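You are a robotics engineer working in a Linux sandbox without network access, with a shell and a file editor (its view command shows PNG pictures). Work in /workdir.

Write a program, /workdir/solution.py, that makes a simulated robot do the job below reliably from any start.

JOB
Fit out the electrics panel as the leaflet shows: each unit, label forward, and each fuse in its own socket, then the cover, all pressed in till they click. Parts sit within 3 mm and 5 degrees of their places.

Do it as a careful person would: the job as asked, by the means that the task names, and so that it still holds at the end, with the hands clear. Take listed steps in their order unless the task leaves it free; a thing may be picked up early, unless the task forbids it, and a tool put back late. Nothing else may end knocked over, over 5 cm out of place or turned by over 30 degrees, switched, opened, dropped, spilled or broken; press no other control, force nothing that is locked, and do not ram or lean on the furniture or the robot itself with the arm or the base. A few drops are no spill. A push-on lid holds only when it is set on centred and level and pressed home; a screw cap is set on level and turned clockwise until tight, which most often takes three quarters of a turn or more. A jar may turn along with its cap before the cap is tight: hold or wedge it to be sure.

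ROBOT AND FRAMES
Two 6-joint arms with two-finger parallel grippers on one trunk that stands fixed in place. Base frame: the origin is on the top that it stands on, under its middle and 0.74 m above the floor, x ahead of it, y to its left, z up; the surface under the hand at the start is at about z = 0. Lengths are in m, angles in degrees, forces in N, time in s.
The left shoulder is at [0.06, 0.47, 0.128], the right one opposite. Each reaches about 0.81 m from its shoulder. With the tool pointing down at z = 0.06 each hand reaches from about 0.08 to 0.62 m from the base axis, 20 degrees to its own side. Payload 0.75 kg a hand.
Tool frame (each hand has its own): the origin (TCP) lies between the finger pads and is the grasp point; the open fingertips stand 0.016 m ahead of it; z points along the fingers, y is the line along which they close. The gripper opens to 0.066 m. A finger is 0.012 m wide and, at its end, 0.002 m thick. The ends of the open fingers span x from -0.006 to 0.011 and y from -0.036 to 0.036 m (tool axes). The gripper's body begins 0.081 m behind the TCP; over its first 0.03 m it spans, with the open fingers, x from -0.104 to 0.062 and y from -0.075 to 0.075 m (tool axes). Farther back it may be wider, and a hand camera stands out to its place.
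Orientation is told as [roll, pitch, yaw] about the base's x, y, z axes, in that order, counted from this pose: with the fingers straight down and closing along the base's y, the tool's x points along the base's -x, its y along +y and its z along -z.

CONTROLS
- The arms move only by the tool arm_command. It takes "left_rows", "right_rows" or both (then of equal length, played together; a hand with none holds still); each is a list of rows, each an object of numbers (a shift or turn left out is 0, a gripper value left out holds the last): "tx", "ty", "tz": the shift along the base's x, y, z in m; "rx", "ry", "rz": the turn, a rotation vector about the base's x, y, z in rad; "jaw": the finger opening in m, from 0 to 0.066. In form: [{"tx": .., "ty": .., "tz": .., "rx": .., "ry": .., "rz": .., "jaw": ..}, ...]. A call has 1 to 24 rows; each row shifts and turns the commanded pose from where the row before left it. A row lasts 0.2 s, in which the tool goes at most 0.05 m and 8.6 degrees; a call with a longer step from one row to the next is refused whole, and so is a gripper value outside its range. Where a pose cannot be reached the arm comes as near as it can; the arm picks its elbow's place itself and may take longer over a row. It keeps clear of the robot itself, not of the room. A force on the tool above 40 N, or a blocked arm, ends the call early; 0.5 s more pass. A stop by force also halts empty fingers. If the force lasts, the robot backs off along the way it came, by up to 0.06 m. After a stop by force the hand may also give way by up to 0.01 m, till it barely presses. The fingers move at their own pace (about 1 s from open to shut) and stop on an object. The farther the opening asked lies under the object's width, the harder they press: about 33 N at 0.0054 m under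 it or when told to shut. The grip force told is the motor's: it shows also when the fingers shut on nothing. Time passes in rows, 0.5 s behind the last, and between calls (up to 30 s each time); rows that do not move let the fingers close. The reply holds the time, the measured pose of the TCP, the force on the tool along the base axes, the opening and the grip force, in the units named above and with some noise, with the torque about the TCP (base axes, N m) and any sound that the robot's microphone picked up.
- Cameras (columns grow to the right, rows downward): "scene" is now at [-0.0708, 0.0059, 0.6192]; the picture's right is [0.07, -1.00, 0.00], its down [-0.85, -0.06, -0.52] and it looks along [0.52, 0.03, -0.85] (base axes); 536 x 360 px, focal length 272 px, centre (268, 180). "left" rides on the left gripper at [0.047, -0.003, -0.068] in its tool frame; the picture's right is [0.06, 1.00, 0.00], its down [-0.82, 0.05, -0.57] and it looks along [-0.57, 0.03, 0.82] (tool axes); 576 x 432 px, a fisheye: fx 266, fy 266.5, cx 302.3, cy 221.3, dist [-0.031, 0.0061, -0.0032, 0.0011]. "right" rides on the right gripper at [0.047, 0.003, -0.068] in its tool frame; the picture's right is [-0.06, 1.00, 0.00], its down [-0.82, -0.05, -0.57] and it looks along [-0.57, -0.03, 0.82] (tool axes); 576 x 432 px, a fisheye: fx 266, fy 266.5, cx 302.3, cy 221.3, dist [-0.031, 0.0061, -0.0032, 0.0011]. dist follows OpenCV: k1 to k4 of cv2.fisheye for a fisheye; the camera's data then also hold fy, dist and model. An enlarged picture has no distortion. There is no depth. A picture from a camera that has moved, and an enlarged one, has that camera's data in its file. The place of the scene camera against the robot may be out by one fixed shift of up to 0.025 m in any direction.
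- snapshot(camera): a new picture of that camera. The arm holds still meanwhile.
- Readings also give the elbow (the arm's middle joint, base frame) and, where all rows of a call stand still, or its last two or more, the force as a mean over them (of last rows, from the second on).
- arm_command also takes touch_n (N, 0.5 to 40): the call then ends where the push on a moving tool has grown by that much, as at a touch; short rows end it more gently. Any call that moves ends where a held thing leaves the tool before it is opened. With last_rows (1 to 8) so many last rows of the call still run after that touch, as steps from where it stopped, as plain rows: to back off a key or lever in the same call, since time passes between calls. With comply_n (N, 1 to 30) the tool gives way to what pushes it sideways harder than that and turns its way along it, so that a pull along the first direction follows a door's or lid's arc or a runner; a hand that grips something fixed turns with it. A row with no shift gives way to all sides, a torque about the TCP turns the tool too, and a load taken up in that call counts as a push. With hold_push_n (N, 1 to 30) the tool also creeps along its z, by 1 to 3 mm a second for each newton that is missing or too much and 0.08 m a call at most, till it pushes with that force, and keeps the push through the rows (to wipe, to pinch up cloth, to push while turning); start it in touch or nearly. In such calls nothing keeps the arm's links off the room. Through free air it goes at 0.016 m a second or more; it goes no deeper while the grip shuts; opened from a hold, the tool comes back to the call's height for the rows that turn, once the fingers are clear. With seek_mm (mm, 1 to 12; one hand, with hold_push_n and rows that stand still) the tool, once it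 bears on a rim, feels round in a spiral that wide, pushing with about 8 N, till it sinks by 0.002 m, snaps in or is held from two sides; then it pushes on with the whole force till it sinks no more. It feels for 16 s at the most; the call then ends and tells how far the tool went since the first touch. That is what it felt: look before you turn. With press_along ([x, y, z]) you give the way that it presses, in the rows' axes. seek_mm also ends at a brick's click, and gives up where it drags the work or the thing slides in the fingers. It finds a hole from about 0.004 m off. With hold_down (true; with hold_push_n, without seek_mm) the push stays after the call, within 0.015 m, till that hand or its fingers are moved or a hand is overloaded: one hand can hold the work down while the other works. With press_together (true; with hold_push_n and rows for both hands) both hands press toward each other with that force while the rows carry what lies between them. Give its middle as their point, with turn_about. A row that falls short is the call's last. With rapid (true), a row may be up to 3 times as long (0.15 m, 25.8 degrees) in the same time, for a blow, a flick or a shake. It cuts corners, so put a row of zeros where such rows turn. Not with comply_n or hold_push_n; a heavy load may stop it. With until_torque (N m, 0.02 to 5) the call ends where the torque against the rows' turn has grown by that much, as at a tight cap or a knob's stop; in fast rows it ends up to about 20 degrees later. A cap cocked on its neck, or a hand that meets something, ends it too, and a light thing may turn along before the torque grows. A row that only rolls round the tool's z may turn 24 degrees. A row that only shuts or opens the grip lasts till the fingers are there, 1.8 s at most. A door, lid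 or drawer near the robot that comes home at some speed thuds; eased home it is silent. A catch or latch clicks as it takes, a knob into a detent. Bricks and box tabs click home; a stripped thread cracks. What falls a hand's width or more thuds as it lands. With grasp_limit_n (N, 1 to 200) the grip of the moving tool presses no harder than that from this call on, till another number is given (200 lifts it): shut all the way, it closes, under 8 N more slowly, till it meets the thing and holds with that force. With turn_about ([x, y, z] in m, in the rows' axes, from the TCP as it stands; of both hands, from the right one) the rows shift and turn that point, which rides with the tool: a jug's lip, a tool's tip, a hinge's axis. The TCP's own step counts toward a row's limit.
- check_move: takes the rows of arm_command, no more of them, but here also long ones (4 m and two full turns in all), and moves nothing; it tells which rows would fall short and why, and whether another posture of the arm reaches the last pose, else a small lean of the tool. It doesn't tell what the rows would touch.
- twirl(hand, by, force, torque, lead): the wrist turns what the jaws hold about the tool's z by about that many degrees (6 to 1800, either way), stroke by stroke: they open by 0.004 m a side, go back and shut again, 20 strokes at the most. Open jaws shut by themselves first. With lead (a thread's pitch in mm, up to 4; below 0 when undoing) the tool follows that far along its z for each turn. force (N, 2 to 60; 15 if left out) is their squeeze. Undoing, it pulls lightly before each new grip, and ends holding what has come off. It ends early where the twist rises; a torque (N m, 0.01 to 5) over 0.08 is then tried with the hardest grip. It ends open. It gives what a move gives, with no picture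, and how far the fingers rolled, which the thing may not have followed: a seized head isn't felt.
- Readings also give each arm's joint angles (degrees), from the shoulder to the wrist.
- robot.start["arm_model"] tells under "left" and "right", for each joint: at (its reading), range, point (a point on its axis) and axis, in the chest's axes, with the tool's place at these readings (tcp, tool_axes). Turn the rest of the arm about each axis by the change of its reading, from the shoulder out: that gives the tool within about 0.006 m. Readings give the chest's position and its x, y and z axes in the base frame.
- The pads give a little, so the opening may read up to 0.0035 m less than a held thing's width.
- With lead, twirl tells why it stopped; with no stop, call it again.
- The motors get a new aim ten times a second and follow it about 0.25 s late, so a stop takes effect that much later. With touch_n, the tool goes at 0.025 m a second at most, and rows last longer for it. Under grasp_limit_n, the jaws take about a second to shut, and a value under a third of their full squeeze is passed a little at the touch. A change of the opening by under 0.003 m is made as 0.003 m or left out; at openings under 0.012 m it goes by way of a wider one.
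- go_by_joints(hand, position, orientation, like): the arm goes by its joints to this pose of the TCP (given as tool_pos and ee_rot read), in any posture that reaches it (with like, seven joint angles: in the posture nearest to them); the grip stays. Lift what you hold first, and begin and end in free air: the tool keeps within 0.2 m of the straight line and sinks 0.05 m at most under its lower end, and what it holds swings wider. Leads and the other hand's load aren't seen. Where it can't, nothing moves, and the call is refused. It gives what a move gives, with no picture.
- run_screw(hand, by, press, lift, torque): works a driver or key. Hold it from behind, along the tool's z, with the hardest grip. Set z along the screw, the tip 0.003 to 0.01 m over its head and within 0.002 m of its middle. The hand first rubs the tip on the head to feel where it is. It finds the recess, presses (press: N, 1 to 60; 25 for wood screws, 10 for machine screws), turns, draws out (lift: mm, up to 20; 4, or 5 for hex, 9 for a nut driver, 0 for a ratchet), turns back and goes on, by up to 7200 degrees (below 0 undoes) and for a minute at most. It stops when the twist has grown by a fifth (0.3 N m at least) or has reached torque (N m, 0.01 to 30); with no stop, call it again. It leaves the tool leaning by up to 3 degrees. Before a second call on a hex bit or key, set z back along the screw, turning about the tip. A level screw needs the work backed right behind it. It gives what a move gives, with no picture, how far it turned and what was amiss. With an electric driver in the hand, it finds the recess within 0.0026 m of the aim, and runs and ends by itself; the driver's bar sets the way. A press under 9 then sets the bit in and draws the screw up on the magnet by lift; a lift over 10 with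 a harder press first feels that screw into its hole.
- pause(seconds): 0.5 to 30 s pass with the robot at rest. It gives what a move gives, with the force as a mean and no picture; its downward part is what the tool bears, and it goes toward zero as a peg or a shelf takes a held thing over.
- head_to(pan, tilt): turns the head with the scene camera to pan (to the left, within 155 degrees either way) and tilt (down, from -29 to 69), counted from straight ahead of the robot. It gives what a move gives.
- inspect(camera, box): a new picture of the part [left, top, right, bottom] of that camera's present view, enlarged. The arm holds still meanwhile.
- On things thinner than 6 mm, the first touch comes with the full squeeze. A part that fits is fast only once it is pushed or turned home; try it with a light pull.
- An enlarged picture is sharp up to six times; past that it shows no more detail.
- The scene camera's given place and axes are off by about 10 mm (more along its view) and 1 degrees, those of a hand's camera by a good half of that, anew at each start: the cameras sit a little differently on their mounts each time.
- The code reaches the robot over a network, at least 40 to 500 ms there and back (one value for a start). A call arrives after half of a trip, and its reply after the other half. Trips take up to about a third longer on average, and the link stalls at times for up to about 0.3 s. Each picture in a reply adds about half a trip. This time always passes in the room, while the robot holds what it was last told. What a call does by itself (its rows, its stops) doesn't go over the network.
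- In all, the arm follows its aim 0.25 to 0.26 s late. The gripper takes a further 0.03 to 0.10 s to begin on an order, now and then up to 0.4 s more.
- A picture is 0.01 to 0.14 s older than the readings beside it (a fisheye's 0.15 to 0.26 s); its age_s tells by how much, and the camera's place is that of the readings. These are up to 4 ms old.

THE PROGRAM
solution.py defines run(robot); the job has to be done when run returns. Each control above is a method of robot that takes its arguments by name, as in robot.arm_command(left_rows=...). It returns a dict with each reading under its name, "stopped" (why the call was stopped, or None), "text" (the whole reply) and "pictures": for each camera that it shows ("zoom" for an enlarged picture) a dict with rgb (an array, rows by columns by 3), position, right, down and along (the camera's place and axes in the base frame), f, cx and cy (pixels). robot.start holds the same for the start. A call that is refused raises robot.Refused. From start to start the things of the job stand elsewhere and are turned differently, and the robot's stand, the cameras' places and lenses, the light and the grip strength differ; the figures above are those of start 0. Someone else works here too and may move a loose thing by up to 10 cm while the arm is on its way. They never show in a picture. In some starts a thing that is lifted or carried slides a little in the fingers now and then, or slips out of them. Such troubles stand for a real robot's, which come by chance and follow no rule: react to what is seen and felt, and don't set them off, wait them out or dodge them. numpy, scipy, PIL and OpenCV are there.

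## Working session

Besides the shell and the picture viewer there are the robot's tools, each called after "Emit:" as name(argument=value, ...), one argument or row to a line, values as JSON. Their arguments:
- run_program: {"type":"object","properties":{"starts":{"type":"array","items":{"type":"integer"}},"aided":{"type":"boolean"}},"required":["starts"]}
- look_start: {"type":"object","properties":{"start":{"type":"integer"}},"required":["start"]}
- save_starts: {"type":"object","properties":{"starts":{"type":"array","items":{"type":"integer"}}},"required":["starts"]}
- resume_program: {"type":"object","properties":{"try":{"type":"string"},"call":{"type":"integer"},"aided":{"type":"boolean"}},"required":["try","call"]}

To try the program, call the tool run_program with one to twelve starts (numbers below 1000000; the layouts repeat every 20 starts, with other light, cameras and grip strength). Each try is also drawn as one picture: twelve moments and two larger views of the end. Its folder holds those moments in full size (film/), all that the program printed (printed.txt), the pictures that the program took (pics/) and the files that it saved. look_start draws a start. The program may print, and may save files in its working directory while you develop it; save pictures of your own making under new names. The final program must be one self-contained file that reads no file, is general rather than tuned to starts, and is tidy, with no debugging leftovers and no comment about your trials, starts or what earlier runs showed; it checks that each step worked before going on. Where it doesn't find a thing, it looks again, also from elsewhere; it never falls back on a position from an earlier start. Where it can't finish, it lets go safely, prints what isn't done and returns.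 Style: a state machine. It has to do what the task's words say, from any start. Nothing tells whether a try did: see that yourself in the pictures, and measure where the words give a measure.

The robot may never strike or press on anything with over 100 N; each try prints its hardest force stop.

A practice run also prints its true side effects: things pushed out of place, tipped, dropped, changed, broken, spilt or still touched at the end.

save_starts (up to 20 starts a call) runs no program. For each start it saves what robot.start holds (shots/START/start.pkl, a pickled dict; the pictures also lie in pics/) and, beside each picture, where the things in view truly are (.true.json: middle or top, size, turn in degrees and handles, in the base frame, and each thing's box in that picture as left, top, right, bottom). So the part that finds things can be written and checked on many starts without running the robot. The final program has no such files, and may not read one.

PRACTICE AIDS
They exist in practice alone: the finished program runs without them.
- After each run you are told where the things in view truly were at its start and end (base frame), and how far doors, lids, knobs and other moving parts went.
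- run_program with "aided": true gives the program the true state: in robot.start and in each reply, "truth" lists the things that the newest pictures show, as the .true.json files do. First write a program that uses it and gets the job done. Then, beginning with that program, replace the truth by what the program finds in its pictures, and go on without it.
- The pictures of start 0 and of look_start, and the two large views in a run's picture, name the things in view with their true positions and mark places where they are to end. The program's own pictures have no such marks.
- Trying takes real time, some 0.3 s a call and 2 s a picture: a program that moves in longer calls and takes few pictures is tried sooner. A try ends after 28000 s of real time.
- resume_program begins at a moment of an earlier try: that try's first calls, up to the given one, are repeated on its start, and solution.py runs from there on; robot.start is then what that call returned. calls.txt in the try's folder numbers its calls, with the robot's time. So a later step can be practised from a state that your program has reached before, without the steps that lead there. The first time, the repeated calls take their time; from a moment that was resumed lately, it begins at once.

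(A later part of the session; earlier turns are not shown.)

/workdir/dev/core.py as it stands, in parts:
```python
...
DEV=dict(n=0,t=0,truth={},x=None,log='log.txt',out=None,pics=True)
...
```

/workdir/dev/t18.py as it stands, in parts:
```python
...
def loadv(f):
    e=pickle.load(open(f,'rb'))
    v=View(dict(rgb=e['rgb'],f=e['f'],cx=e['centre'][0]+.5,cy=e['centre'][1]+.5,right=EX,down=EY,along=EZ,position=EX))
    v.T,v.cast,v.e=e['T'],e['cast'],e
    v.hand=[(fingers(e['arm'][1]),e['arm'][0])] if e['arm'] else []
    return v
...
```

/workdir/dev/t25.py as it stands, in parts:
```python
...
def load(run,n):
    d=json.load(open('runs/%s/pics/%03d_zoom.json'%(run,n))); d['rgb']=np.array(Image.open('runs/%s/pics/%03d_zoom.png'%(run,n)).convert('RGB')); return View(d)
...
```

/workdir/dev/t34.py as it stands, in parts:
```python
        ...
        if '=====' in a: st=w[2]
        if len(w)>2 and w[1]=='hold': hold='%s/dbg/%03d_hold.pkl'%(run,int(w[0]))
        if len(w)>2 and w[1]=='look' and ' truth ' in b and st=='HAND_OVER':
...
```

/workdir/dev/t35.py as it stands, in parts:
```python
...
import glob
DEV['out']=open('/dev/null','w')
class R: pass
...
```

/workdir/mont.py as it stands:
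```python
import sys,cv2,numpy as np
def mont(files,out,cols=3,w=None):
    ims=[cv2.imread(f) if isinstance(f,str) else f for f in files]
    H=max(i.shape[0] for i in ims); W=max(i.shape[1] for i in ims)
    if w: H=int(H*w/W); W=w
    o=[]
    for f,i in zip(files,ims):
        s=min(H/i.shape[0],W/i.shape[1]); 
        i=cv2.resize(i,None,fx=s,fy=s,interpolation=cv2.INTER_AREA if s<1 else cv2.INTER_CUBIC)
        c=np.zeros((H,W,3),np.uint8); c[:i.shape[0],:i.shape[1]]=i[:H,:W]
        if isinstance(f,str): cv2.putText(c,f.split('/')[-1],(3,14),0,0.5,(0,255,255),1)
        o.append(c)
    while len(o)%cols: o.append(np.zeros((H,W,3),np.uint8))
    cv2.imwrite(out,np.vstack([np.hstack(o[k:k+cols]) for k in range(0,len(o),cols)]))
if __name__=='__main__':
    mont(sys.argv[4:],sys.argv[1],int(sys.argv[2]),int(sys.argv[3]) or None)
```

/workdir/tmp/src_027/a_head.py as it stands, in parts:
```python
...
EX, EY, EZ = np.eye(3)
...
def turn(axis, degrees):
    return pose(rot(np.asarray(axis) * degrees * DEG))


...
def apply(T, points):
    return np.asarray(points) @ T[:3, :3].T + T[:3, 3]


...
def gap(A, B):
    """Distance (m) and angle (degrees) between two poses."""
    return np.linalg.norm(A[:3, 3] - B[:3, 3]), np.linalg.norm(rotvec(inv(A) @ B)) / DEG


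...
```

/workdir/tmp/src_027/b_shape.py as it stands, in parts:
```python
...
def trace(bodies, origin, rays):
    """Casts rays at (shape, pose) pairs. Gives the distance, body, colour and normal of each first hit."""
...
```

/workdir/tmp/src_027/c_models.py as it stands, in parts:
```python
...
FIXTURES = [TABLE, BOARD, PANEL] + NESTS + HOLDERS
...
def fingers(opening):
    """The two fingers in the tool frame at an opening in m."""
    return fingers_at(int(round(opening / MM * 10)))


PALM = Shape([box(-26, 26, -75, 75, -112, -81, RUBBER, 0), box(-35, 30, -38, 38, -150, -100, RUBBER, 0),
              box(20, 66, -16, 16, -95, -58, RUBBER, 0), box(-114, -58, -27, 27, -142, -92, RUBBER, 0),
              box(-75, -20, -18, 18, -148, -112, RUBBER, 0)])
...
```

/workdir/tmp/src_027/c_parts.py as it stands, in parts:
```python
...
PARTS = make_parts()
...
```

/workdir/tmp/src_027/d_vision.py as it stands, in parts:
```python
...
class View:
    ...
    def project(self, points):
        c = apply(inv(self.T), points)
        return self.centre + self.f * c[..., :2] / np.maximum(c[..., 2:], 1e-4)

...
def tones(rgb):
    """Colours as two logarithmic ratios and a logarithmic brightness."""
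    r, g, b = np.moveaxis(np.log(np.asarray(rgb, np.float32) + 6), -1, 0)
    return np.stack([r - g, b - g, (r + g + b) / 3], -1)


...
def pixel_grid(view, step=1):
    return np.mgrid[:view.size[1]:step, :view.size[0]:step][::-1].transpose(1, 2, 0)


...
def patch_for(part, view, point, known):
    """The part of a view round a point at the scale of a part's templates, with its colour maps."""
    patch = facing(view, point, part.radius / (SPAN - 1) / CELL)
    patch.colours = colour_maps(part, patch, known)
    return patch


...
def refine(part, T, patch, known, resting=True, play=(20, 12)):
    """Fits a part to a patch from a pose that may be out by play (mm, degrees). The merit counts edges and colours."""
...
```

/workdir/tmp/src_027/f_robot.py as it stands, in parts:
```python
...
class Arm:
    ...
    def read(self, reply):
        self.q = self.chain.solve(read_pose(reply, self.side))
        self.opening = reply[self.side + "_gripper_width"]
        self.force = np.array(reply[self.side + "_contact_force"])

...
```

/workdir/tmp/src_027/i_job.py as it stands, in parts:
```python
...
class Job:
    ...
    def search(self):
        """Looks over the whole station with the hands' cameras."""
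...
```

View /workdir/tmp/m.jpg

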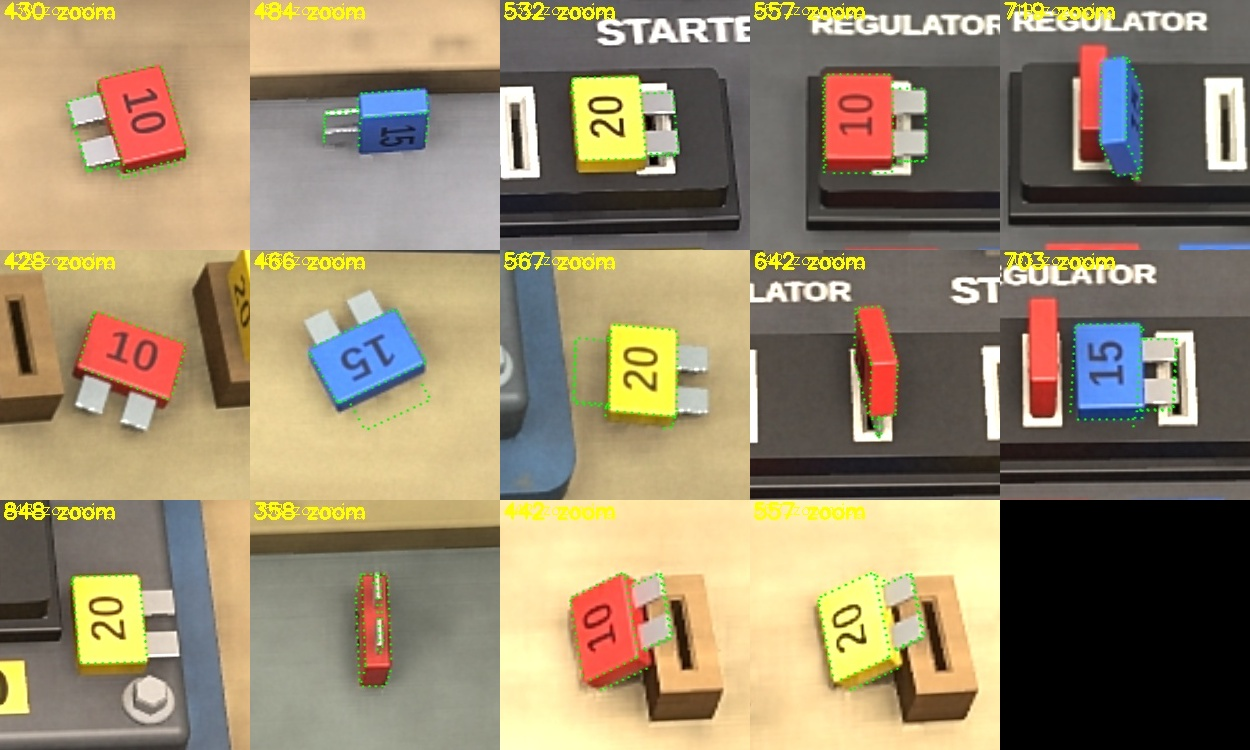

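```bash
cd /workdir; sed -n '/^557 zoom/,/^592 TROUBLE/p' runs/027_start10/log.txt | cut -c1-230 | head -48; echo ...; sed -n '/^637 TROUBLE/,/^709 INJECT/p' runs/027_start10/log.txt | grep -v creep | cut -c1-230 | head -40
```

```text
557 zoom red fuse 1.56 [-24 -5.85 57]
557    truth  red fuse est-true [-1.30 0.15 1.84] tilt 86.4/90 yaw 0.9/86 true-seat [-0.50 4.00 -0.25]
557 overview blue fuse (0.91 0.08 0.92 0.09)
557 overview yellow fuse (0.86 0.28 0.15 0.88)
557 overview fuse cover (1.11)
557 ===== PICK red fuse 1022.50 real 1211
557 plan red fuse 7.86 582 1.34 -0.03 [1.53 0.01] ((left [0.00 1.00 0.00] [1.00 0.00 0.00] [0.00 -2.80 11]) (right [0.00 0.00 -1.00] [0.00 -1.00 0.00] [0.00 0.00 15]))
557 plan red fuse 7.86 582 1.34 -0.03 [1.53 0.01] ((left [0.00 -1.00 0.00] [-1.00 0.00 0.00] [0.00 2.80 11]) (right [0.00 0.00 -1.00] [0.00 -1.00 0.00] [0.00 0.00 15]))
559 look left 1.61 0.73 [1.85 2.89 -1.05 -4.61 1.43 25]
559    truth  red fuse est-true [2.02 -0.62 -0.79] tilt 90.6/90 yaw 0.2/86 true-seat [-0.50 4.00 -0.25]
559 plan red fuse 8.08 686 1.57 -0.03 [1.53 0.01] ((left [0.00 1.00 0.00] [1.00 0.00 0.00] [0.00 -2.80 11]) (right [0.00 0.00 -1.00] [0.00 -1.00 0.00] [0.00 0.00 15]))
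559 plan red fuse 8.08 722 1.57 -0.03 [1.53 0.01] ((left [0.00 -1.00 0.00] [-1.00 0.00 0.00] [0.00 2.80 11]) (right [0.00 0.00 -1.00] [0.00 -1.00 0.00] [0.00 0.00 15]))
561 look left 1.48 0.65 [-0.88 0.43 0.22 1.12 -0.13 -0.62]
561    truth  red fuse est-true [1.12 -0.40 -1.01] tilt 89.5/90 yaw 0.3/86 true-seat [-0.50 4.00 -0.25]
563 look left 1.44 0.64 [-0.16 -0.25 -0.40 0.31 -0.05 -0.28]
563    truth  red fuse est-true [0.95 -0.81 -0.72] tilt 89.2/90 yaw 0.4/86 true-seat [-0.50 4.00 -0.25]
565    creep -4 [-1.05 1.51 -2.31] [-0.16 1.34 -2.36]
566    creep -3 [-0.32 0.07 -0.60] [-0.29 1.16 -2.34]
567    creep -2 [-0.03 0.27 -0.40] [-0.27 1.47 -2.59]
568    creep -1 [0.07 0.65 -0.09] [-0.24 2.13 -2.60]
569    creep 0 [0.27 0.74 0.11] [-0.03 2.78 -2.48]
572 grasp left 27.80 19.00 [-0.84 0.27 0.36 0.11 -0.52 0.07]
572 TROUBLE the fingers missed the red fuse
572 ===== RECOVER red fuse 1066.30 real 1256
575 ===== FIND red fuse 1072.20 real 1260
577 overview red fuse (0.92 0.20 0.15 0.17)
578 zoom red fuse 1.56 [-21 -6.61 53]
578    truth  red fuse est-true [1.20 0.39 -1.59] tilt 88.9/90 yaw 0.8/2 true-seat [-0.50 3.00 -0.25]
578 overview blue fuse (0.90 0.08 0.91 0.08)
578 overview yellow fuse (0.84 0.29 0.12 0.88)
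578 overview fuse cover (1.11)
578 ===== PICK red fuse 1077.30 real 1280
578 plan red fuse 7.95 608 1.44 -0.03 [1.53 0.01] ((right [0.00 1.00 0.00] [1.00 0.00 0.00] [0.00 -2.80 11]) (left [0.00 0.00 -1.00] [0.00 1.00 0.00] [0.00 0.00 15]))
578 plan red fuse 7.95 725 1.44 -0.03 [1.53 0.01] ((left [0.00 -1.00 0.00] [-1.00 0.00 0.00] [0.00 2.80 11]) (right [0.00 0.00 -1.00] [0.00 -1.00 0.00] [0.00 0.00 15]))
580 look right 1.52 0.68 [-1.19 -0.13 -0.06 0.69 0.59 0.30]
580    truth  red fuse est-true [0.11 0.31 -1.33] tilt 88.2/90 yaw 0.2/2 true-seat [-0.50 3.00 -0.25]
582 look right 1.51 0.67 [0.65 -0.18 0.01 -0.30 -0.31 -0.87]
582    truth  red fuse est-true [0.71 0.32 -1.22] tilt 88.5/90 yaw 0.5/2 true-seat [-0.50 3.00 -0.25]
584    creep -4 [-0.51 -0.26 -2.12] [-0.85 -0.62 -3.50]
585    creep -3 [-0.34 0.20 0.46] [-1.02 -0.40 -2.50]
586    creep -2 [-0.46 0.48 0.16] [-1.34 -0.00 -2.47]
587    creep -1 [-0.79 0.69 0.87] [-1.96 0.50 -1.67]
588    creep 0 [-1.32 0.17 -0.64] [-3.02 0.48 -2.55]
589    creep 1 [0.46 -0.03 0.77] [-2.21 0.40 -1.61]
592 grasp right 27.80 19.00 [-0.89 0.67 1.49 0.72 0.22 0.48]
592 TROUBLE the fingers missed the red fuse
...
637 TROUBLE no way to hold the red fuse
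637 ===== RECOVER red fuse 1201.80 real 1416
637 ===== FIND red fuse 1201.80 real 1416
638 overview red fuse (0.88 0.20 0.13 0.17)
639 zoom red fuse 1.57 [-23 -6.61 55]
639    truth  red fuse est-true [0.02 0.39 -0.21] tilt 90.1/90 yaw 0.4/4 true-seat [-1.50 3.00 -0.25]
639 overview blue fuse (0.90 0.08 0.91 0.13)
639 overview yellow fuse (0.83 0.28 0.13 0.87)
639 overview fuse cover (1.13)
639 ===== PICK red fuse 1201.80 real 1426
639 plan red fuse 9.22 767 1.21 -0.03 [3.03 0.01] ((left [0.00 1.00 0.00] [1.00 0.00 0.00] [0.00 -2.80 11]) (right [0.00 0.00 -1.00] [0.00 -1.00 0.00] [0.00 0.00 15]))
639 plan red fuse 7.73 637 1.21 -0.03 [1.53 0.01] ((right [0.00 -1.00 0.00] [-1.00 0.00 0.00] [0.00 2.80 11]) (left [0.00 0.00 -1.00] [0.00 1.00 0.00] [0.00 0.00 15]))
641 look right 1.55 0.71 [0.18 -1.78 -0.06 -1.29 0.16 1.29]
641    truth  red fuse est-true [-0.19 0.33 -1.77] tilt 88.8/90 yaw -179.4/4 true-seat [-1.50 3.00 -0.25]
643 look right 1.52 0.69 [-0.45 0.99 -0.09 0.33 0.11 -1.15]
643    truth  red fuse est-true [0.27 0.22 -0.84] tilt 89.1/90 yaw -179.3/4 true-seat [-1.50 3.00 -0.25]
652 grasp right 17.70 19.00 [0.56 0.69 -0.95 0.79 1.00 0.52]
653 ===== INSPECT red fuse 1241.20 real 1449
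654    slid? (1.04 1.16 0.37 0.62 0.44 0.59 0.47 1.18 1.17 0.94)
654 hold right 0.48 1.18 325.00 17.70 [-1.82 -0.37 0.60 -1.19 5.60 -0.47]
654    truth  red fuse est-true [0.78 -1.12 -1.68] tilt 83.1/89 yaw -179.0/-94 true-seat [-1.50 5.00 47]
654 plan red fuse 4.82 95 0.00 -0.03 [0.00 0.01] ((right [0.04 -1.00 -0.08] [-1.00 -0.03 -0.02] [-0.20 3.96 13]) (left [0.00 0.00 -1.00] [0.00 -1.00 0.00] [0.00 0.00 15]))
654 plan red fuse 4.82 93 0.00 -0.03 [0.00 0.01] ((right [-0.04 1.00 -0.08] [1.00 0.03 -0.02] [0.20 -3.96 13]) (left [0.00 0.00 -1.00] [0.00 1.00 0.00] [0.00 0.00 15]))
654 ===== HAND_OVER red fuse 1241.20 real 1454
656    slid? (1.23 1.06 0.49 0.22 0.83 0.62 0.49 1.20 1.23 0.79)
656 hold right 0.47 1.23 313.00 17.70 [0.17 -0.32 -0.01 -0.30 -0.51 -0.35]
656    truth  red fuse est-true [-0.08 1.22 -0.62] tilt 58.7/64 yaw -9.4/-56 true-seat [-88 78 75]
658 look left 1.22 0.46 [-1.26 -0.92 0.18 -1.57 0.31 1.23]
658    truth  red fuse est-true [-0.73 0.04 -0.41] tilt 60.0/64 yaw -8.7/-56 true-seat [-88 79 76]
660 look left 1.22 0.46 [-1.13 -0.66 1.99 0.17 -0.72 1.13]
660    truth  red fuse est-true [-0.47 1.12 0.77] tilt 59.4/64 yaw -7.1/-56 true-seat [-88 79 77]
671 grasp left 4.10 5.00 [0.47 -0.96 1.36 0.02 0.96 1.05]
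675 ===== INSPECT red fuse 1277.90 real 1489
676    slid? (1.22 1.22 0.40 0.40 0.75 1.22 0.72 0.81)
676 hold left 0.46 1.22 306.50 4.10 [0.17 -0.12 0.15 -0.63 0.00 0.17]
676    truth  red fuse est-true [-0.25 -0.06 0.22] tilt 59.0/60 yaw -7.2/-62 true-seat [-88 80 78]
676 plan red fuse 0.50 1 0.00 0.50 [0.00] ((left [-0.02 -0.01 -1.00] [0.02 1.00 -0.01] [-0.48 -0.02 13]))
676 plan red fuse 0.50 1 0.00 0.50 [0.00] ((left [0.02 0.01 -1.00] [-0.02 -1.00 -0.01] [0.48 0.02 13]))
676 ===== INSERT red fuse 1277.90 real 1492
678    slid? (1.13 1.13 0.50 0.62 0.82 0.84 0.62 0.71)
```

```bash
cd /workdir; ls runs/027_start10/dbg/{5[5-9],6[0-9],7[0-9]}*.jpg | xargs -n1 basename | tr '\n' ' '; python mont.py tmp/m.jpg 6 230 $(ls runs/027_start10/dbg/{5[5-9],6[0-7]}*.jpg | head -24)
```

```text
552_zoom.jpg 557_zoom.jpg 559_look.jpg 561_look.jpg 563_look.jpg 578_zoom.jpg 580_look.jpg 582_look.jpg 598_zoom.jpg 600_look.jpg 602_look.jpg 618_zoom.jpg 620_look.jpg 622_look.jpg 637_zoom.jpg 639_zoom.jpg 641_look.jpg 643_look.jpg 654_hold.jpg 656_hold.jpg 658_look.jpg 660_look.jpg 676_hold.jpg 678_hold.jpg 681_hold.jpg 687_scene.jpg 691_check.jpg 693_zoom.jpg 695_look.jpg 697_look.jpg 708_hold.jpg 714_zoom.jpg 719_zoom.jpg 721_look.jpg 723_look.jpg 738_zoom.jpg 740_look.jpg 742_look.jpg 744_look.jpg 755_hold.jpg 758_hold.jpg 759_hold.jpg 761_hold.jpg 764_look.jpg 767_hold.jpg 769_hold.jpg 771_look.jpg 773_look.jpg 791_zoom.jpg 796_zoom.jpg 798_zoom.jpg 
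```

View /workdir/tmp/m.jpg

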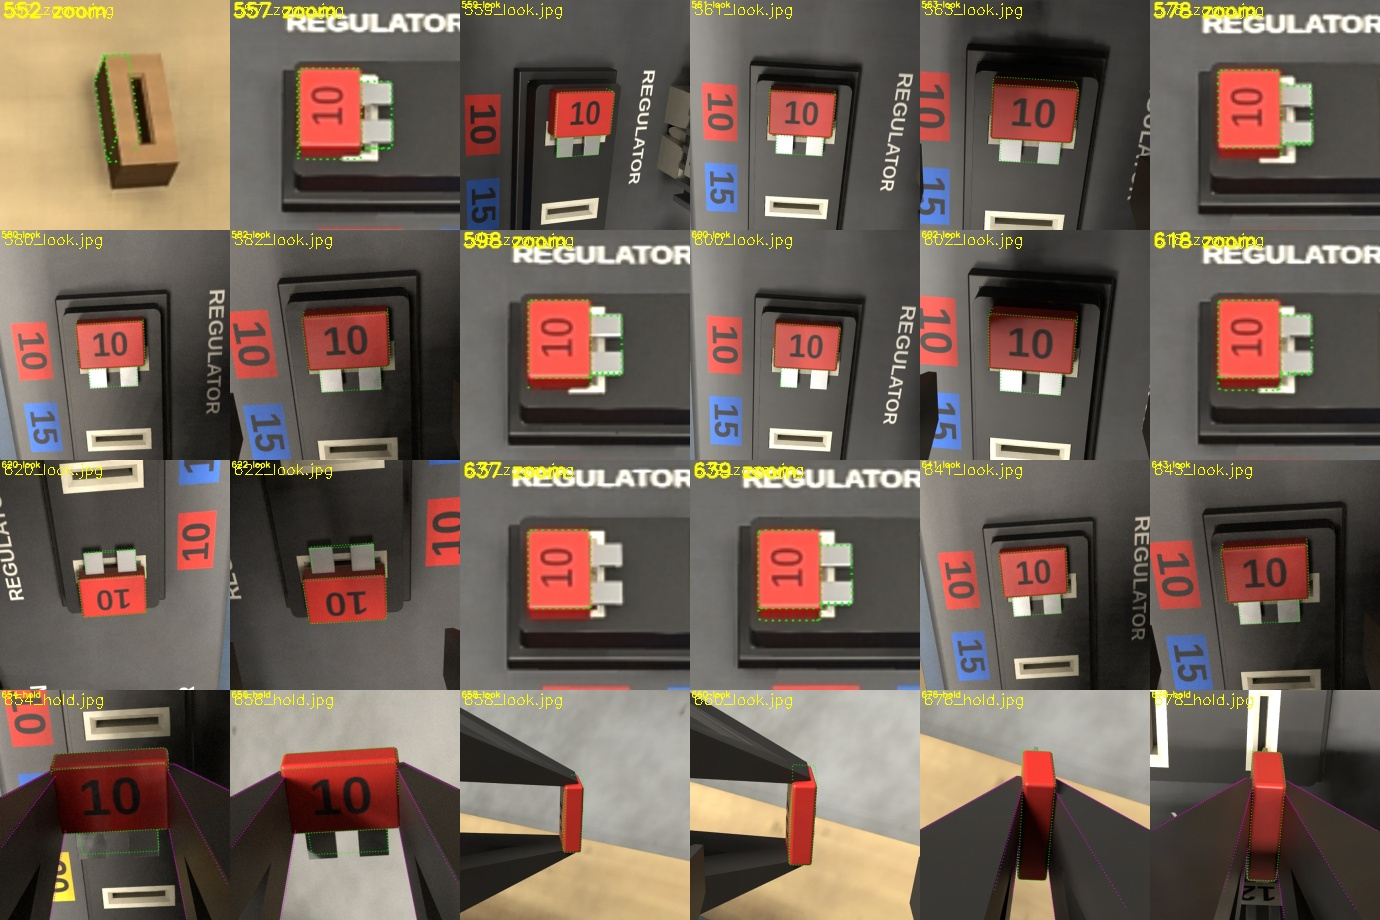

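```bash
cd /workdir; for f in runs/0{0,1,2}*/log.txt; do awk -v f=$f '/=====/{st=$0} /held thing left the tool/ && /TROUBLE/{print f, st; } /has left the fingers/{print f, st, "LEFT"} /has slid/{print f, st, "SLID"}' $f; done | sed 's/runs\///; s/\/log.txt//; s/real.*[0-9]//' | cut -c1-120; echo; for f in runs/0{1,2}*/log.txt; do echo -n "$(grep -c '===== PICK' $f) "; done
```

```text
025_start17  89 ===== INSERT ignition unit 206.10  SLID
025_start17 175 ===== INSERT voltage regulator 363.10  SLID
025_start17 433 ===== PICK fuse cover 799.70 
026_start13 326 ===== INSERT red fuse 786.60  SLID
026_start8  51 ===== PICK ignition unit 79.90 
027_start10 767 ===== HAND_OVER blue fuse 1464.50 
027_start12  67 ===== INSPECT ignition unit 173.50 
027_start14 584 ===== INSERT flasher relay 1370.40  SLID
027_start14 802 ===== INSERT blue fuse 1855.90  SLID
027_start19 161 ===== INSERT voltage regulator 317.70  SLID

0 0 0 0 0 0 0 0 0 0 0 0 0 0 0 0 0 0 0 0 0 0 0 7 0 26 10 0 0 8 8 0 0 1 8 8 9 3 8 8 8 10 8 8 8 10 54 30 55 33 23 40 11 
```

```bash
cd /workdir; sed -n '/===== PICK starter/,/^295 TROUBLE/p' runs/027_start10/log.txt | grep -v -E "creep|slid\?|push" | cut -c1-200 | head -60; python mont.py tmp/m.jpg 5 280 $(ls runs/027_start10/dbg/2[3-9]*.jpg | tail -15)
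```

```text
225 ===== PICK starter relay 440.10 real 541
225 plan starter relay 1.38 8 -0.30 -0.30 [0.00 0.14] ((left [0.00 1.00 0.00] [-1.00 0.00 0.00] [0.00 0.00 26]) (right [0.00 -0.00 -1.00] [0.00 1.00 0.00] [0.00 0.00 34]))
227 look left 0.99 0.59 [-2.95 0.98 -1.00 2.73 -0.50 -0.14]
227    truth  starter relay est-true [-1.22 0.02 -1.43] tilt 88.0/90 yaw -4.9/89 true-seat [-30 361 -33]
229 look left 1.12 0.61 [-0.07 -0.64 -0.07 -1.00 -0.09 -0.08]
229    truth  starter relay est-true [-1.33 -0.05 -1.14] tilt 89.0/90 yaw -4.8/89 true-seat [-30 361 -33]
238 grasp left 26.70 28.00 [-0.19 0.63 -0.01 -0.01 -1.37 0.32]
239 ===== INSPECT starter relay 471.90 real 568
240 hold left 0.53 0.99 445.50 26.70 [-0.08 0.27 -0.35 0.21 0.99 0.11]
240    truth  starter relay est-true [-1.76 -0.35 -1.04] tilt 89.8/90 yaw -5.0/-56 true-seat [-31 361 12]
242 hold left 0.71 1.18 447.40 26.70 [0.03 -0.06 -0.12 0.20 0.34 0.13]
242    truth  starter relay est-true [-0.45 -1.44 -0.52] tilt 147.5/147 yaw -48.4/41 true-seat [-180 144 69]
243 key starter relay [-8.19 -45 0.00 -8.55] (0.15 0.40 0.25) [0.04 -0.08 4.22] [-0.01 -0.05 5.50]
243 show 1.06 0.15 [0.33 -1.48 1.10 0.52 0.45 -180]
243    truth  starter relay est-true [1.23 -0.44 -0.61] tilt 147.2/147 yaw 131.6/41 true-seat [-180 144 69]
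243 plan starter relay 2.09 4 0.00 0.03 [0.00 0.00] ((left [0.01 -1.00 0.05] [1.00 0.01 0.00] [-0.14 -0.62 27]) (right [0.00 -0.00 -1.00] [-0.00 -1.00 0.00] [0.00 -0.00 26]))
243 ===== HAND_OVER starter relay 477.50 real 579
246 hold left 0.56 0.69 446.40 26.70 [0.16 -0.04 -0.08 -0.02 -0.66 0.11]
246    truth  starter relay est-true [-0.09 -1.29 0.49] tilt 21.1/22 yaw -38.7/47 true-seat [-179 5.00 70]
248 look right 0.71 0.76 [-1.18 1.12 -3.66 -0.21 -0.09 -0.46]
248    truth  starter relay est-true [-0.30 0.61 -2.31] tilt 20.9/22 yaw -39.2/47 true-seat [-179 6.00 70]
250 look right 0.70 0.74 [-0.07 0.07 0.35 -0.18 -0.00 0.20]
250    truth  starter relay est-true [-0.26 0.62 -1.93] tilt 20.7/22 yaw -39.0/47 true-seat [-179 6.00 70]
259 grasp right 26.70 28.00 [-0.64 -0.21 -0.10 0.48 0.05 0.08]
263 ===== INSPECT starter relay 519.30 real 613
264 hold right 0.60 0.55 360.40 26.70 [-0.67 -0.02 -1.82 0.83 0.04 0.07]
264    truth  starter relay est-true [0.48 1.10 -1.02] tilt 21.4/22 yaw -39.0/47 true-seat [-180 6.00 72]
264 plan starter relay 0.19 1 0.00 0.19 [0.00] ((right [0.00 -0.01 -1.00] [-0.00 -1.00 0.01] [0.03 -0.20 24]))
264 ===== INSERT starter relay 519.30 real 615
266 hold right 0.52 0.51 358.50 26.70 [-0.04 -0.01 -0.06 0.15 -0.02 0.07]
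266    truth  starter relay est-true [-0.42 -0.44 -0.46] tilt 0.2/1 yaw 0.1/90 true-seat [-0.42 2.00 42]
267 seat 0.67 598.80 [-0.01 -0.25 -0.08 -0.02 -0.07 -0.04]
267 align [-0.85 1.78 42 -0.04 0.24 0.15]
269 hold right 0.47 0.42 358.90 26.70 [-0.25 -0.02 0.28 0.22 0.51 0.06]
269    truth  starter relay est-true [-0.63 -0.05 -0.36] tilt 0.7/0 yaw -0.4/90 true-seat [0.58 1.00 23]
270 seat 0.67 593.50 [-0.15 -0.02 0.20 0.01 -0.16 -0.08]
270 align [0.39 1.08 23 0.30 -0.52 -0.28]
278    sought [4.90 13 11] (the right tool went since the first touch: [-0.0013, -0.0006, -0.0003])
279    TEXT stopped in row 3 (right hand): the force on the tool changed by as much as was asked; the commanded pose now lies on the row's line, as far along as t
279    touched [-0.90 -1.20 -1.40]
294    in? False [-1.04 0.39 10 1.62 -0.64 1.65]
295    truth  starter relay est-true [-0.07 -0.20 -0.79] tilt 1.8/1 yaw 1.6/92 true-seat [-1.42 0.00 11]
295 TROUBLE the starter relay missed its socket
403 ===== PICK starter relay 762.60 real 906
403 plan starter relay -0.60 2 -0.30 -0.30 [0.00] ((right [0.00 -0.00 -1.00] [1.00 0.00 0.00] [0.00 0.00 26]))
405 look right 0.88 0.75 [1.96 2.78 4.42 -0.82 1.40 -0.10]
405    truth  starter relay est-true [0.43 -0.93 -0.45] tilt 0.3/0 yaw 119.5/-150 true-seat [0.58 -74 -27]
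407 look right 0.79 0.55 [0.06 -0.72 -0.31 0.10 0.07 0.22]
407    truth  starter relay est-true [1.04 -0.48 -0.76] tilt 0.3/0 yaw 119.7/-150 true-seat [0.58 -74 -27]
416 grasp right 26.70 28.00 [-1.42 -0.25 -0.05 -0.19 -0.75 0.16]
417 ===== INSPECT starter relay 794.00 real 925
418 hold right 0.46 0.61 359.20 26.70 [-0.38 -0.24 -0.55 -0.21 -0.26 0.03]
418    truth  starter relay est-true [0.65 -0.71 -0.54] tilt 0.5/0 yaw 119.8/-150 true-seat [1.58 -74 19]
421 hold right 0.60 0.60 345.40 26.70 [-0.14 0.02 1.68 0.69 -0.42 0.23]
421    truth  starter relay est-true [0.46 0.90 0.50] tilt 117.2/117 yaw 54.4/2 true-seat [-181 5.00 178]
422 key starter relay [-52 0.00 0.00 -30] (0.44 0.00 0.24) [0.03 -0.07 3.92] [0.04 -0.13 5.34]
422 show 0.84 0.00 [0.60 -0.13 2.86 -0.61 0.37 90]
422    truth  starter relay est-true [1.41 -0.60 -1.08] tilt 116.6/117 yaw 2.2/2 true-seat [-180 5.00 178]
424 hold right 0.61 0.80 361.50 26.70 [-0.64 -0.09 -1.62 -0.00 -0.71 0.04]
424    truth  starter relay est-true [0.32 1.54 1.39] tilt 120.9/121 yaw 168.0/54 true-seat [-179 2.00 176]
```

View /workdir/tmp/m.jpg

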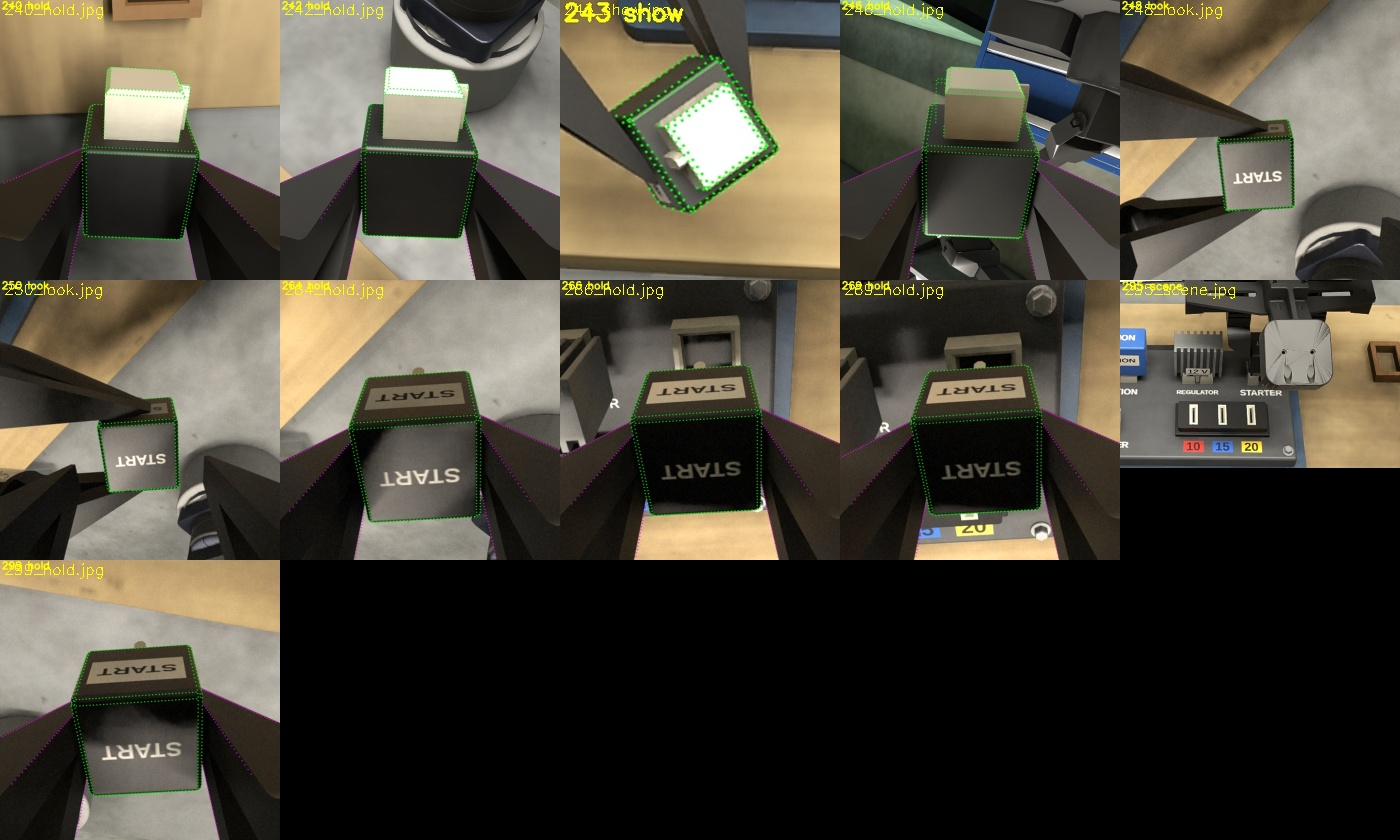

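```bash
cd /workdir; for f in runs/02[2-7]*/log.txt; do grep -E "^ *[0-9]+ key " $f | sed -E 's/\[[^]]*\] \[[^]]*\]$//' | awk -v f=${f:5:11} '{print f,$0}'; done | grep -v flasher | python -c "
import sys,re
for name in ('ignition','voltage','starter'):
    pass
rows=[]
for l in sys.stdin:
    sc=[float(x) for x in re.search(r'\[(.*?)\]',l).group(1).split()]; m=[float(x) for x in re.search(r'\((.*?)\)',l).group(1).split()]
    rows.append((min(m),max(sc),l.split()[0],l.split()[1],l.split()[3]))
for r in sorted(rows): print('%.2f/%.0f/%s'%(r[0],r[1],r[4][:3]),end=' ')
"; echo; for f in runs/02[2-7]*/log.txt; do grep -A1 -E "^ *[0-9]+ key flasher" $f | grep show | awk '{printf "%s ",$4}'; done; cat dev/t18.py | head -20; ls dev
```

```text
0.00/0/sta 0.00/0/sta 0.01/-6/vol 0.07/-2/sta 0.07/-1/sta 0.07/3/sta 0.08/0/sta 0.08/4/sta 0.09/-1/vol 0.09/1/sta 0.10/-3/vol 0.10/0/sta 0.10/1/ign 0.10/8/sta 0.11/1/ign 0.12/-2/vol 0.12/3/sta 0.12/3/sta 0.12/7/sta 0.13/-5/vol 0.13/-1/vol 0.13/9/sta 0.14/2/sta 0.15/0/sta 0.16/3/sta 0.17/0/sta 0.17/10/sta 0.18/4/sta 0.19/2/sta 0.19/3/sta 0.20/3/sta 0.21/4/sta 0.22/-1/vol 0.22/2/sta 0.23/-1/vol 0.23/-0/ign 0.23/0/sta 0.23/45/sta 0.24/0/ign 0.24/2/ign 0.25/-1/vol 0.25/-0/vol 0.25/-0/vol 0.25/0/ign 0.25/1/ign 0.26/0/sta 0.26/4/sta 0.26/36/sta 0.28/-1/vol 0.28/-0/vol 0.29/-0/vol 0.29/0/vol 0.29/0/vol 0.30/0/vol 0.31/4/ign 0.32/0/vol 0.32/2/ign 0.33/0/vol 0.33/0/vol 0.33/2/vol 0.34/1/ign 0.35/-1/ign 0.35/-1/vol 0.35/49/sta 0.36/1/ign 0.37/-0/vol 0.37/0/vol 0.39/0/vol 0.39/0/vol 0.39/1/ign 0.39/2/ign 0.40/0/vol 0.41/1/ign 0.41/1/ign 0.42/1/ign 0.43/2/ign 0.43/2/ign 0.44/1/ign 0.44/1/ign 0.45/2/ign 0.47/0/ign 
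0.24 0.21 0.16 0.31 0.22 0.14 0.14 0.18 0.24 0.01 0.25 0.19 0.25 0.24 0.21 0.24 0.30 0.19 0.19 0.11 0.23 0.13 from core import *
def loadv(f):
    e=pickle.load(open(f,'rb'))
    v=View(dict(rgb=e['rgb'],f=e['f'],cx=e['centre'][0]+.5,cy=e['centre'][1]+.5,right=EX,down=EY,along=EZ,position=EX))
    v.T,v.cast,v.e=e['T'],e['cast'],e
    v.hand=[(fingers(e['arm'][1]),e['arm'][0])] if e['arm'] else []
    return v
if __name__=='__main__':
  DEV['out']=sys.stdout
  part=PARTS[4]
  for n in (595,597,608,619):
    v=loadv('runs/014_start0/dbg/%d_look.pkl'%n); t=time.time()
    fits=search_part(part,v,apply(STANDS[0],part.middle),FIXTURES+v.hand,[STANDS[0]])
    print(n,time.time()-t)
    for f in fits[:4]: print('   %.2f %.2f'%(f.merit,f.score),tw(inv(STANDS[0])@nearest_twin(part,f.T,STANDS[0])))
__pycache__
ba.py
build.py
cfg_drop.py
collect1.py
core.py
data.py
devsol.py
ed.py
lib0.py
panelfit.py
rep.sh
setup0.py
t1.py
t10.py
t11.py
t12.py
t13.py
t14.py
t15.py
t16.py
t17.py
t18.py
t19.py
t2.py
t20.py
t21.py
t22.py
t23.py
t24.py
t25.py
t26.py
t27.py
t28.py
t29.py
t3.py
t30.py
t31.py
t32.py
t33.py
t34.py
t35.py
t4.py
t5.py
t6.py
t7.py
t8.py
t9.py
```

```bash
cd /workdir; cat > dev/t36.py <<'E'
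from t18 import *
import re
DEV['out']=open('/dev/null','w')
cases=[]
for f in sorted(_g.glob('runs/02[2-7]*/dbg/*_show.pkl')) if False else sorted(__import__('glob').glob('runs/02[2-7]*/dbg/*_show.pkl')):
    d=os.path.dirname(f); n=int(os.path.basename(f)[:-9]); log=open(d+'/../log.txt').read()
    m=re.search(r'\n *%d key (\w+ \w+)'%n,log)
    if not m: continue
    part=next(p for p in PARTS if p.name==m.group(1))
    margin=float(re.search(r'\n *%d show \S+ (\S+)'%n,log).group(1))
    h=pickle.load(open(d+'/%03d_hold.pkl'%(n-1),'rb'))
    t=pickle.load(open(f,'rb'))['truth'][part.name]
    cases.append((f,part,margin,[(fingers(h['arm'][1]),h['arm'][0]),(PALM,h['arm'][0])],t))
if __name__=='__main__':
    ims=[]
    for f,part,margin,hand,t in cases:
        if part is PARTS[int(sys.argv[1])]:
            v=loadv(f); T=v.e['poses'][0]
            im=np.clip(v.rgb[:,:,::-1],0,255).astype(np.uint8).copy()
            k=v.project(apply(T,(part.shape.solids[-1].corners[:,0].min()-0.006,0,0.004))); cv2.circle(im,tuple(int(x) for x in k),3,(0,255,0),-1)
            cv2.putText(im,'%s %s %.2f'%(f[5:16].replace('start',''),f[-12:-9],margin),(3,14),0,.5,(0,255,255),1); ims.append(im[0:230,10:240])
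    while len(ims)%7: ims.append(ims[0]*0)
    cv2.imwrite('tmp/m.jpg',np.vstack([np.hstack(ims[i:i+7]) for i in range(0,len(ims),7)]))
E
export OMP_NUM_THREADS=1 OPENBLAS_NUM_THREADS=1; python dev/t36.py 2
```

```text
(no output)
```

View /workdir/tmp/m.jpg

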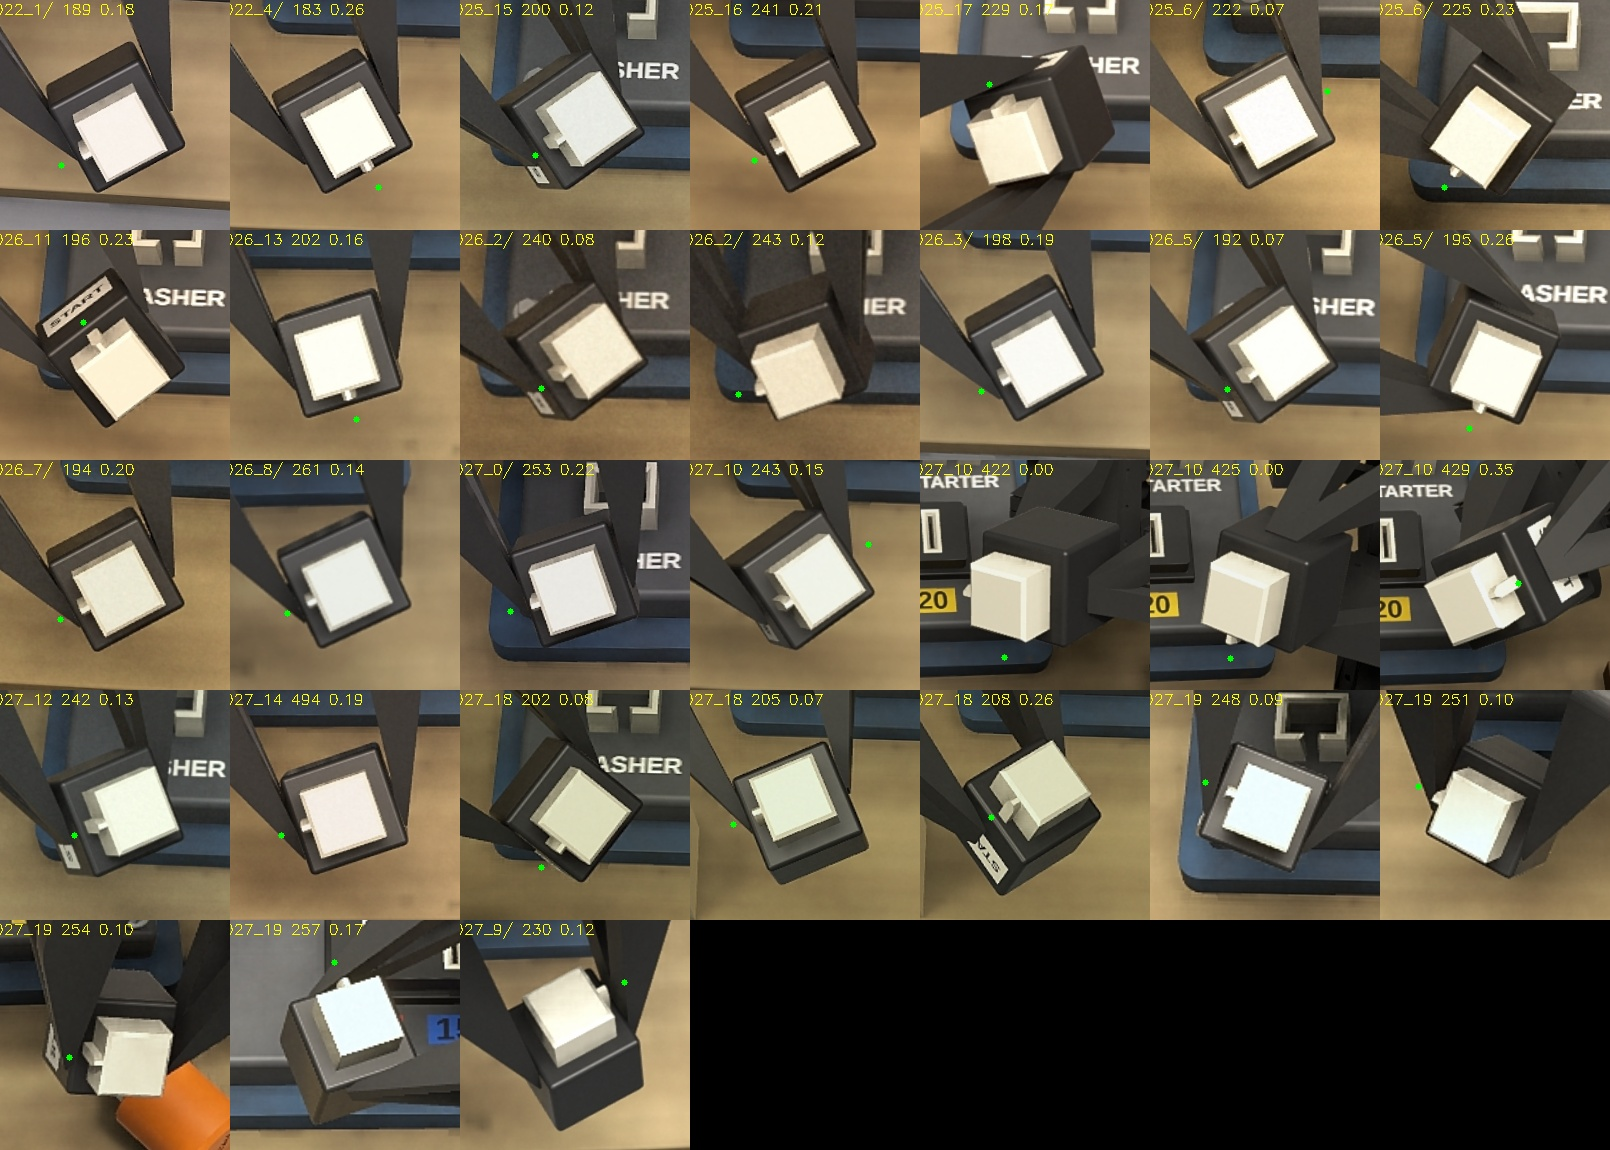

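```bash
cd /workdir; cat > dev/t37.py <<'E'
from t36 import *
fix={'025_start6/dbg/222':180,'027_start10/dbg/243':180,'027_start10/dbg/422':-90}
res=collections.defaultdict(list)
for f,part,margin,hand,t in cases:
    v=loadv(f); T=v.e['poses'][0]
    T=T@turn(EZ,fix.get(f[5:-9],0))
    known=FIXTURES+hand
    patch = patch_for(part, v, apply(T, part.middle), known)
    eye, pixels = patch.T[:3, 3], pixel_grid(patch, 2).reshape(-1, 2)
    rays, seen = patch.rays(pixels), tones(patch.smooth)[::2, ::2].reshape(-1, 3)
    free = trace(known, eye, rays)[0] > np.linalg.norm(apply(T, part.middle) - eye) + part.radius
    fits = [refine(part, T @ twin, patch, known, False) for twin in part.twins] if part.round else []
    poses = [fit.T for fit in fits] or [T @ twin for twin in part.twins]
    hits = [trace([(part.shape, P)], eye, rays) for P in poses]
    body = np.array([(colour == part.colour).all(1) for _, _, colour, _ in hits]) & free
    pale = np.array([which == 0 for _, which, _, _ in hits]) & ~body & free
    if min(pale.all(0).sum(), body.all(0).sum()) < 20: continue
    dark, light = (np.median(seen[where.all(0)], 0) for where in (body, pale))
    tt=(seen - dark) @ (light - dark) / ((light - dark) @ (light - dark))
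    for lo,hi in ((0,1),(0,0.8),(0.1,0.6),(0,0.6),(0.1,0.45),(0.2,0.5)):
        paleness=np.clip((tt-lo)/(hi-lo),0,1)-.5
        scores = (pale & body.any(0)) @ paleness
        best=scores.argmax()
        rivals = [k for k, P in enumerate(poses) if gap(P, poses[best])[1] > 45]
        m=min([(scores[best] - scores[k]) / (((pale[best] & body[k]) | (pale[k] & body[best])).sum() + 15) for k in rivals],default=0)
        res[part.name,lo,hi].append(m if gap(poses[best],T)[1]<40 else -m-1e-3)
for k in sorted(res): print(k,np.sort(res[k])[:9],'med %.2f'%np.median(res[k]))
E
export OMP_NUM_THREADS=1 OPENBLAS_NUM_THREADS=1; python dev/t37.py
```

```text
('flasher relay', 0, 0.6) [0.02 0.13 0.17 0.17 0.18 0.21 0.22 0.23 0.24] med 0.25
('flasher relay', 0, 0.8) [0.01 0.15 0.15 0.16 0.16 0.2  0.22 0.23 0.24] med 0.25
('flasher relay', 0, 1) [0.01 0.13 0.13 0.13 0.16 0.18 0.19 0.2  0.2 ] med 0.21
('flasher relay', 0.1, 0.45) [0.02 0.17 0.19 0.19 0.19 0.21 0.23 0.23 0.25] med 0.28
('flasher relay', 0.1, 0.6) [0.03 0.15 0.17 0.17 0.2  0.21 0.22 0.24 0.26] med 0.26
('flasher relay', 0.2, 0.5) [0.04 0.14 0.19 0.19 0.21 0.24 0.24 0.25 0.27] med 0.27
('ignition unit', 0, 0.6) [0.11 0.13 0.24 0.25 0.26 0.26 0.26 0.27 0.3 ] med 0.37
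('ignition unit', 0, 0.8) [0.11 0.12 0.24 0.25 0.26 0.26 0.27 0.3  0.31] med 0.37
('ignition unit', 0, 1) [0.1  0.1  0.24 0.24 0.24 0.25 0.26 0.31 0.32] med 0.36
('ignition unit', 0.1, 0.45) [0.14 0.16 0.25 0.26 0.28 0.28 0.28 0.29 0.33] med 0.38
('ignition unit', 0.1, 0.6) [0.14 0.15 0.27 0.27 0.28 0.29 0.29 0.3  0.35] med 0.38
('ignition unit', 0.2, 0.5) [0.14 0.15 0.27 0.29 0.29 0.3  0.3  0.3  0.35] med 0.39
('starter relay', 0, 0.6) [-0.06 -0.04 -0.    0.    0.06  0.06  0.13  0.13  0.13] med 0.24
('starter relay', 0, 0.8) [-0.11 -0.06 -0.    0.    0.08  0.08  0.1   0.14  0.14] med 0.21
('starter relay', 0, 1) [-0.16 -0.07 -0.    0.    0.06  0.07  0.08  0.08  0.08] med 0.14
('starter relay', 0.1, 0.45) [-0.06 -0.04 -0.    0.    0.03  0.08  0.11  0.12  0.14] med 0.26
('starter relay', 0.1, 0.6) [-0.1  -0.04 -0.    0.    0.07  0.1   0.12  0.13  0.14] med 0.26
('starter relay', 0.2, 0.5) [-0.14 -0.03 -0.    0.    0.09  0.11  0.12  0.12  0.14] med 0.27
('voltage regulator', 0, 0.6) [0.01 0.12 0.12 0.14 0.16 0.18 0.24 0.24 0.25] med 0.29
('voltage regulator', 0, 0.8) [0.01 0.11 0.12 0.12 0.15 0.15 0.23 0.23 0.25] med 0.29
('voltage regulator', 0, 1) [0.02 0.08 0.1  0.12 0.13 0.13 0.22 0.22 0.25] med 0.29
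('voltage regulator', 0.1, 0.45) [0.02 0.12 0.13 0.15 0.17 0.18 0.24 0.24 0.25] med 0.29
('voltage regulator', 0.1, 0.6) [0.01 0.12 0.12 0.14 0.16 0.17 0.24 0.24 0.25] med 0.29
('voltage regulator', 0.2, 0.5) [0.01 0.12 0.13 0.15 0.16 0.17 0.24 0.24 0.25] med 0.29
```

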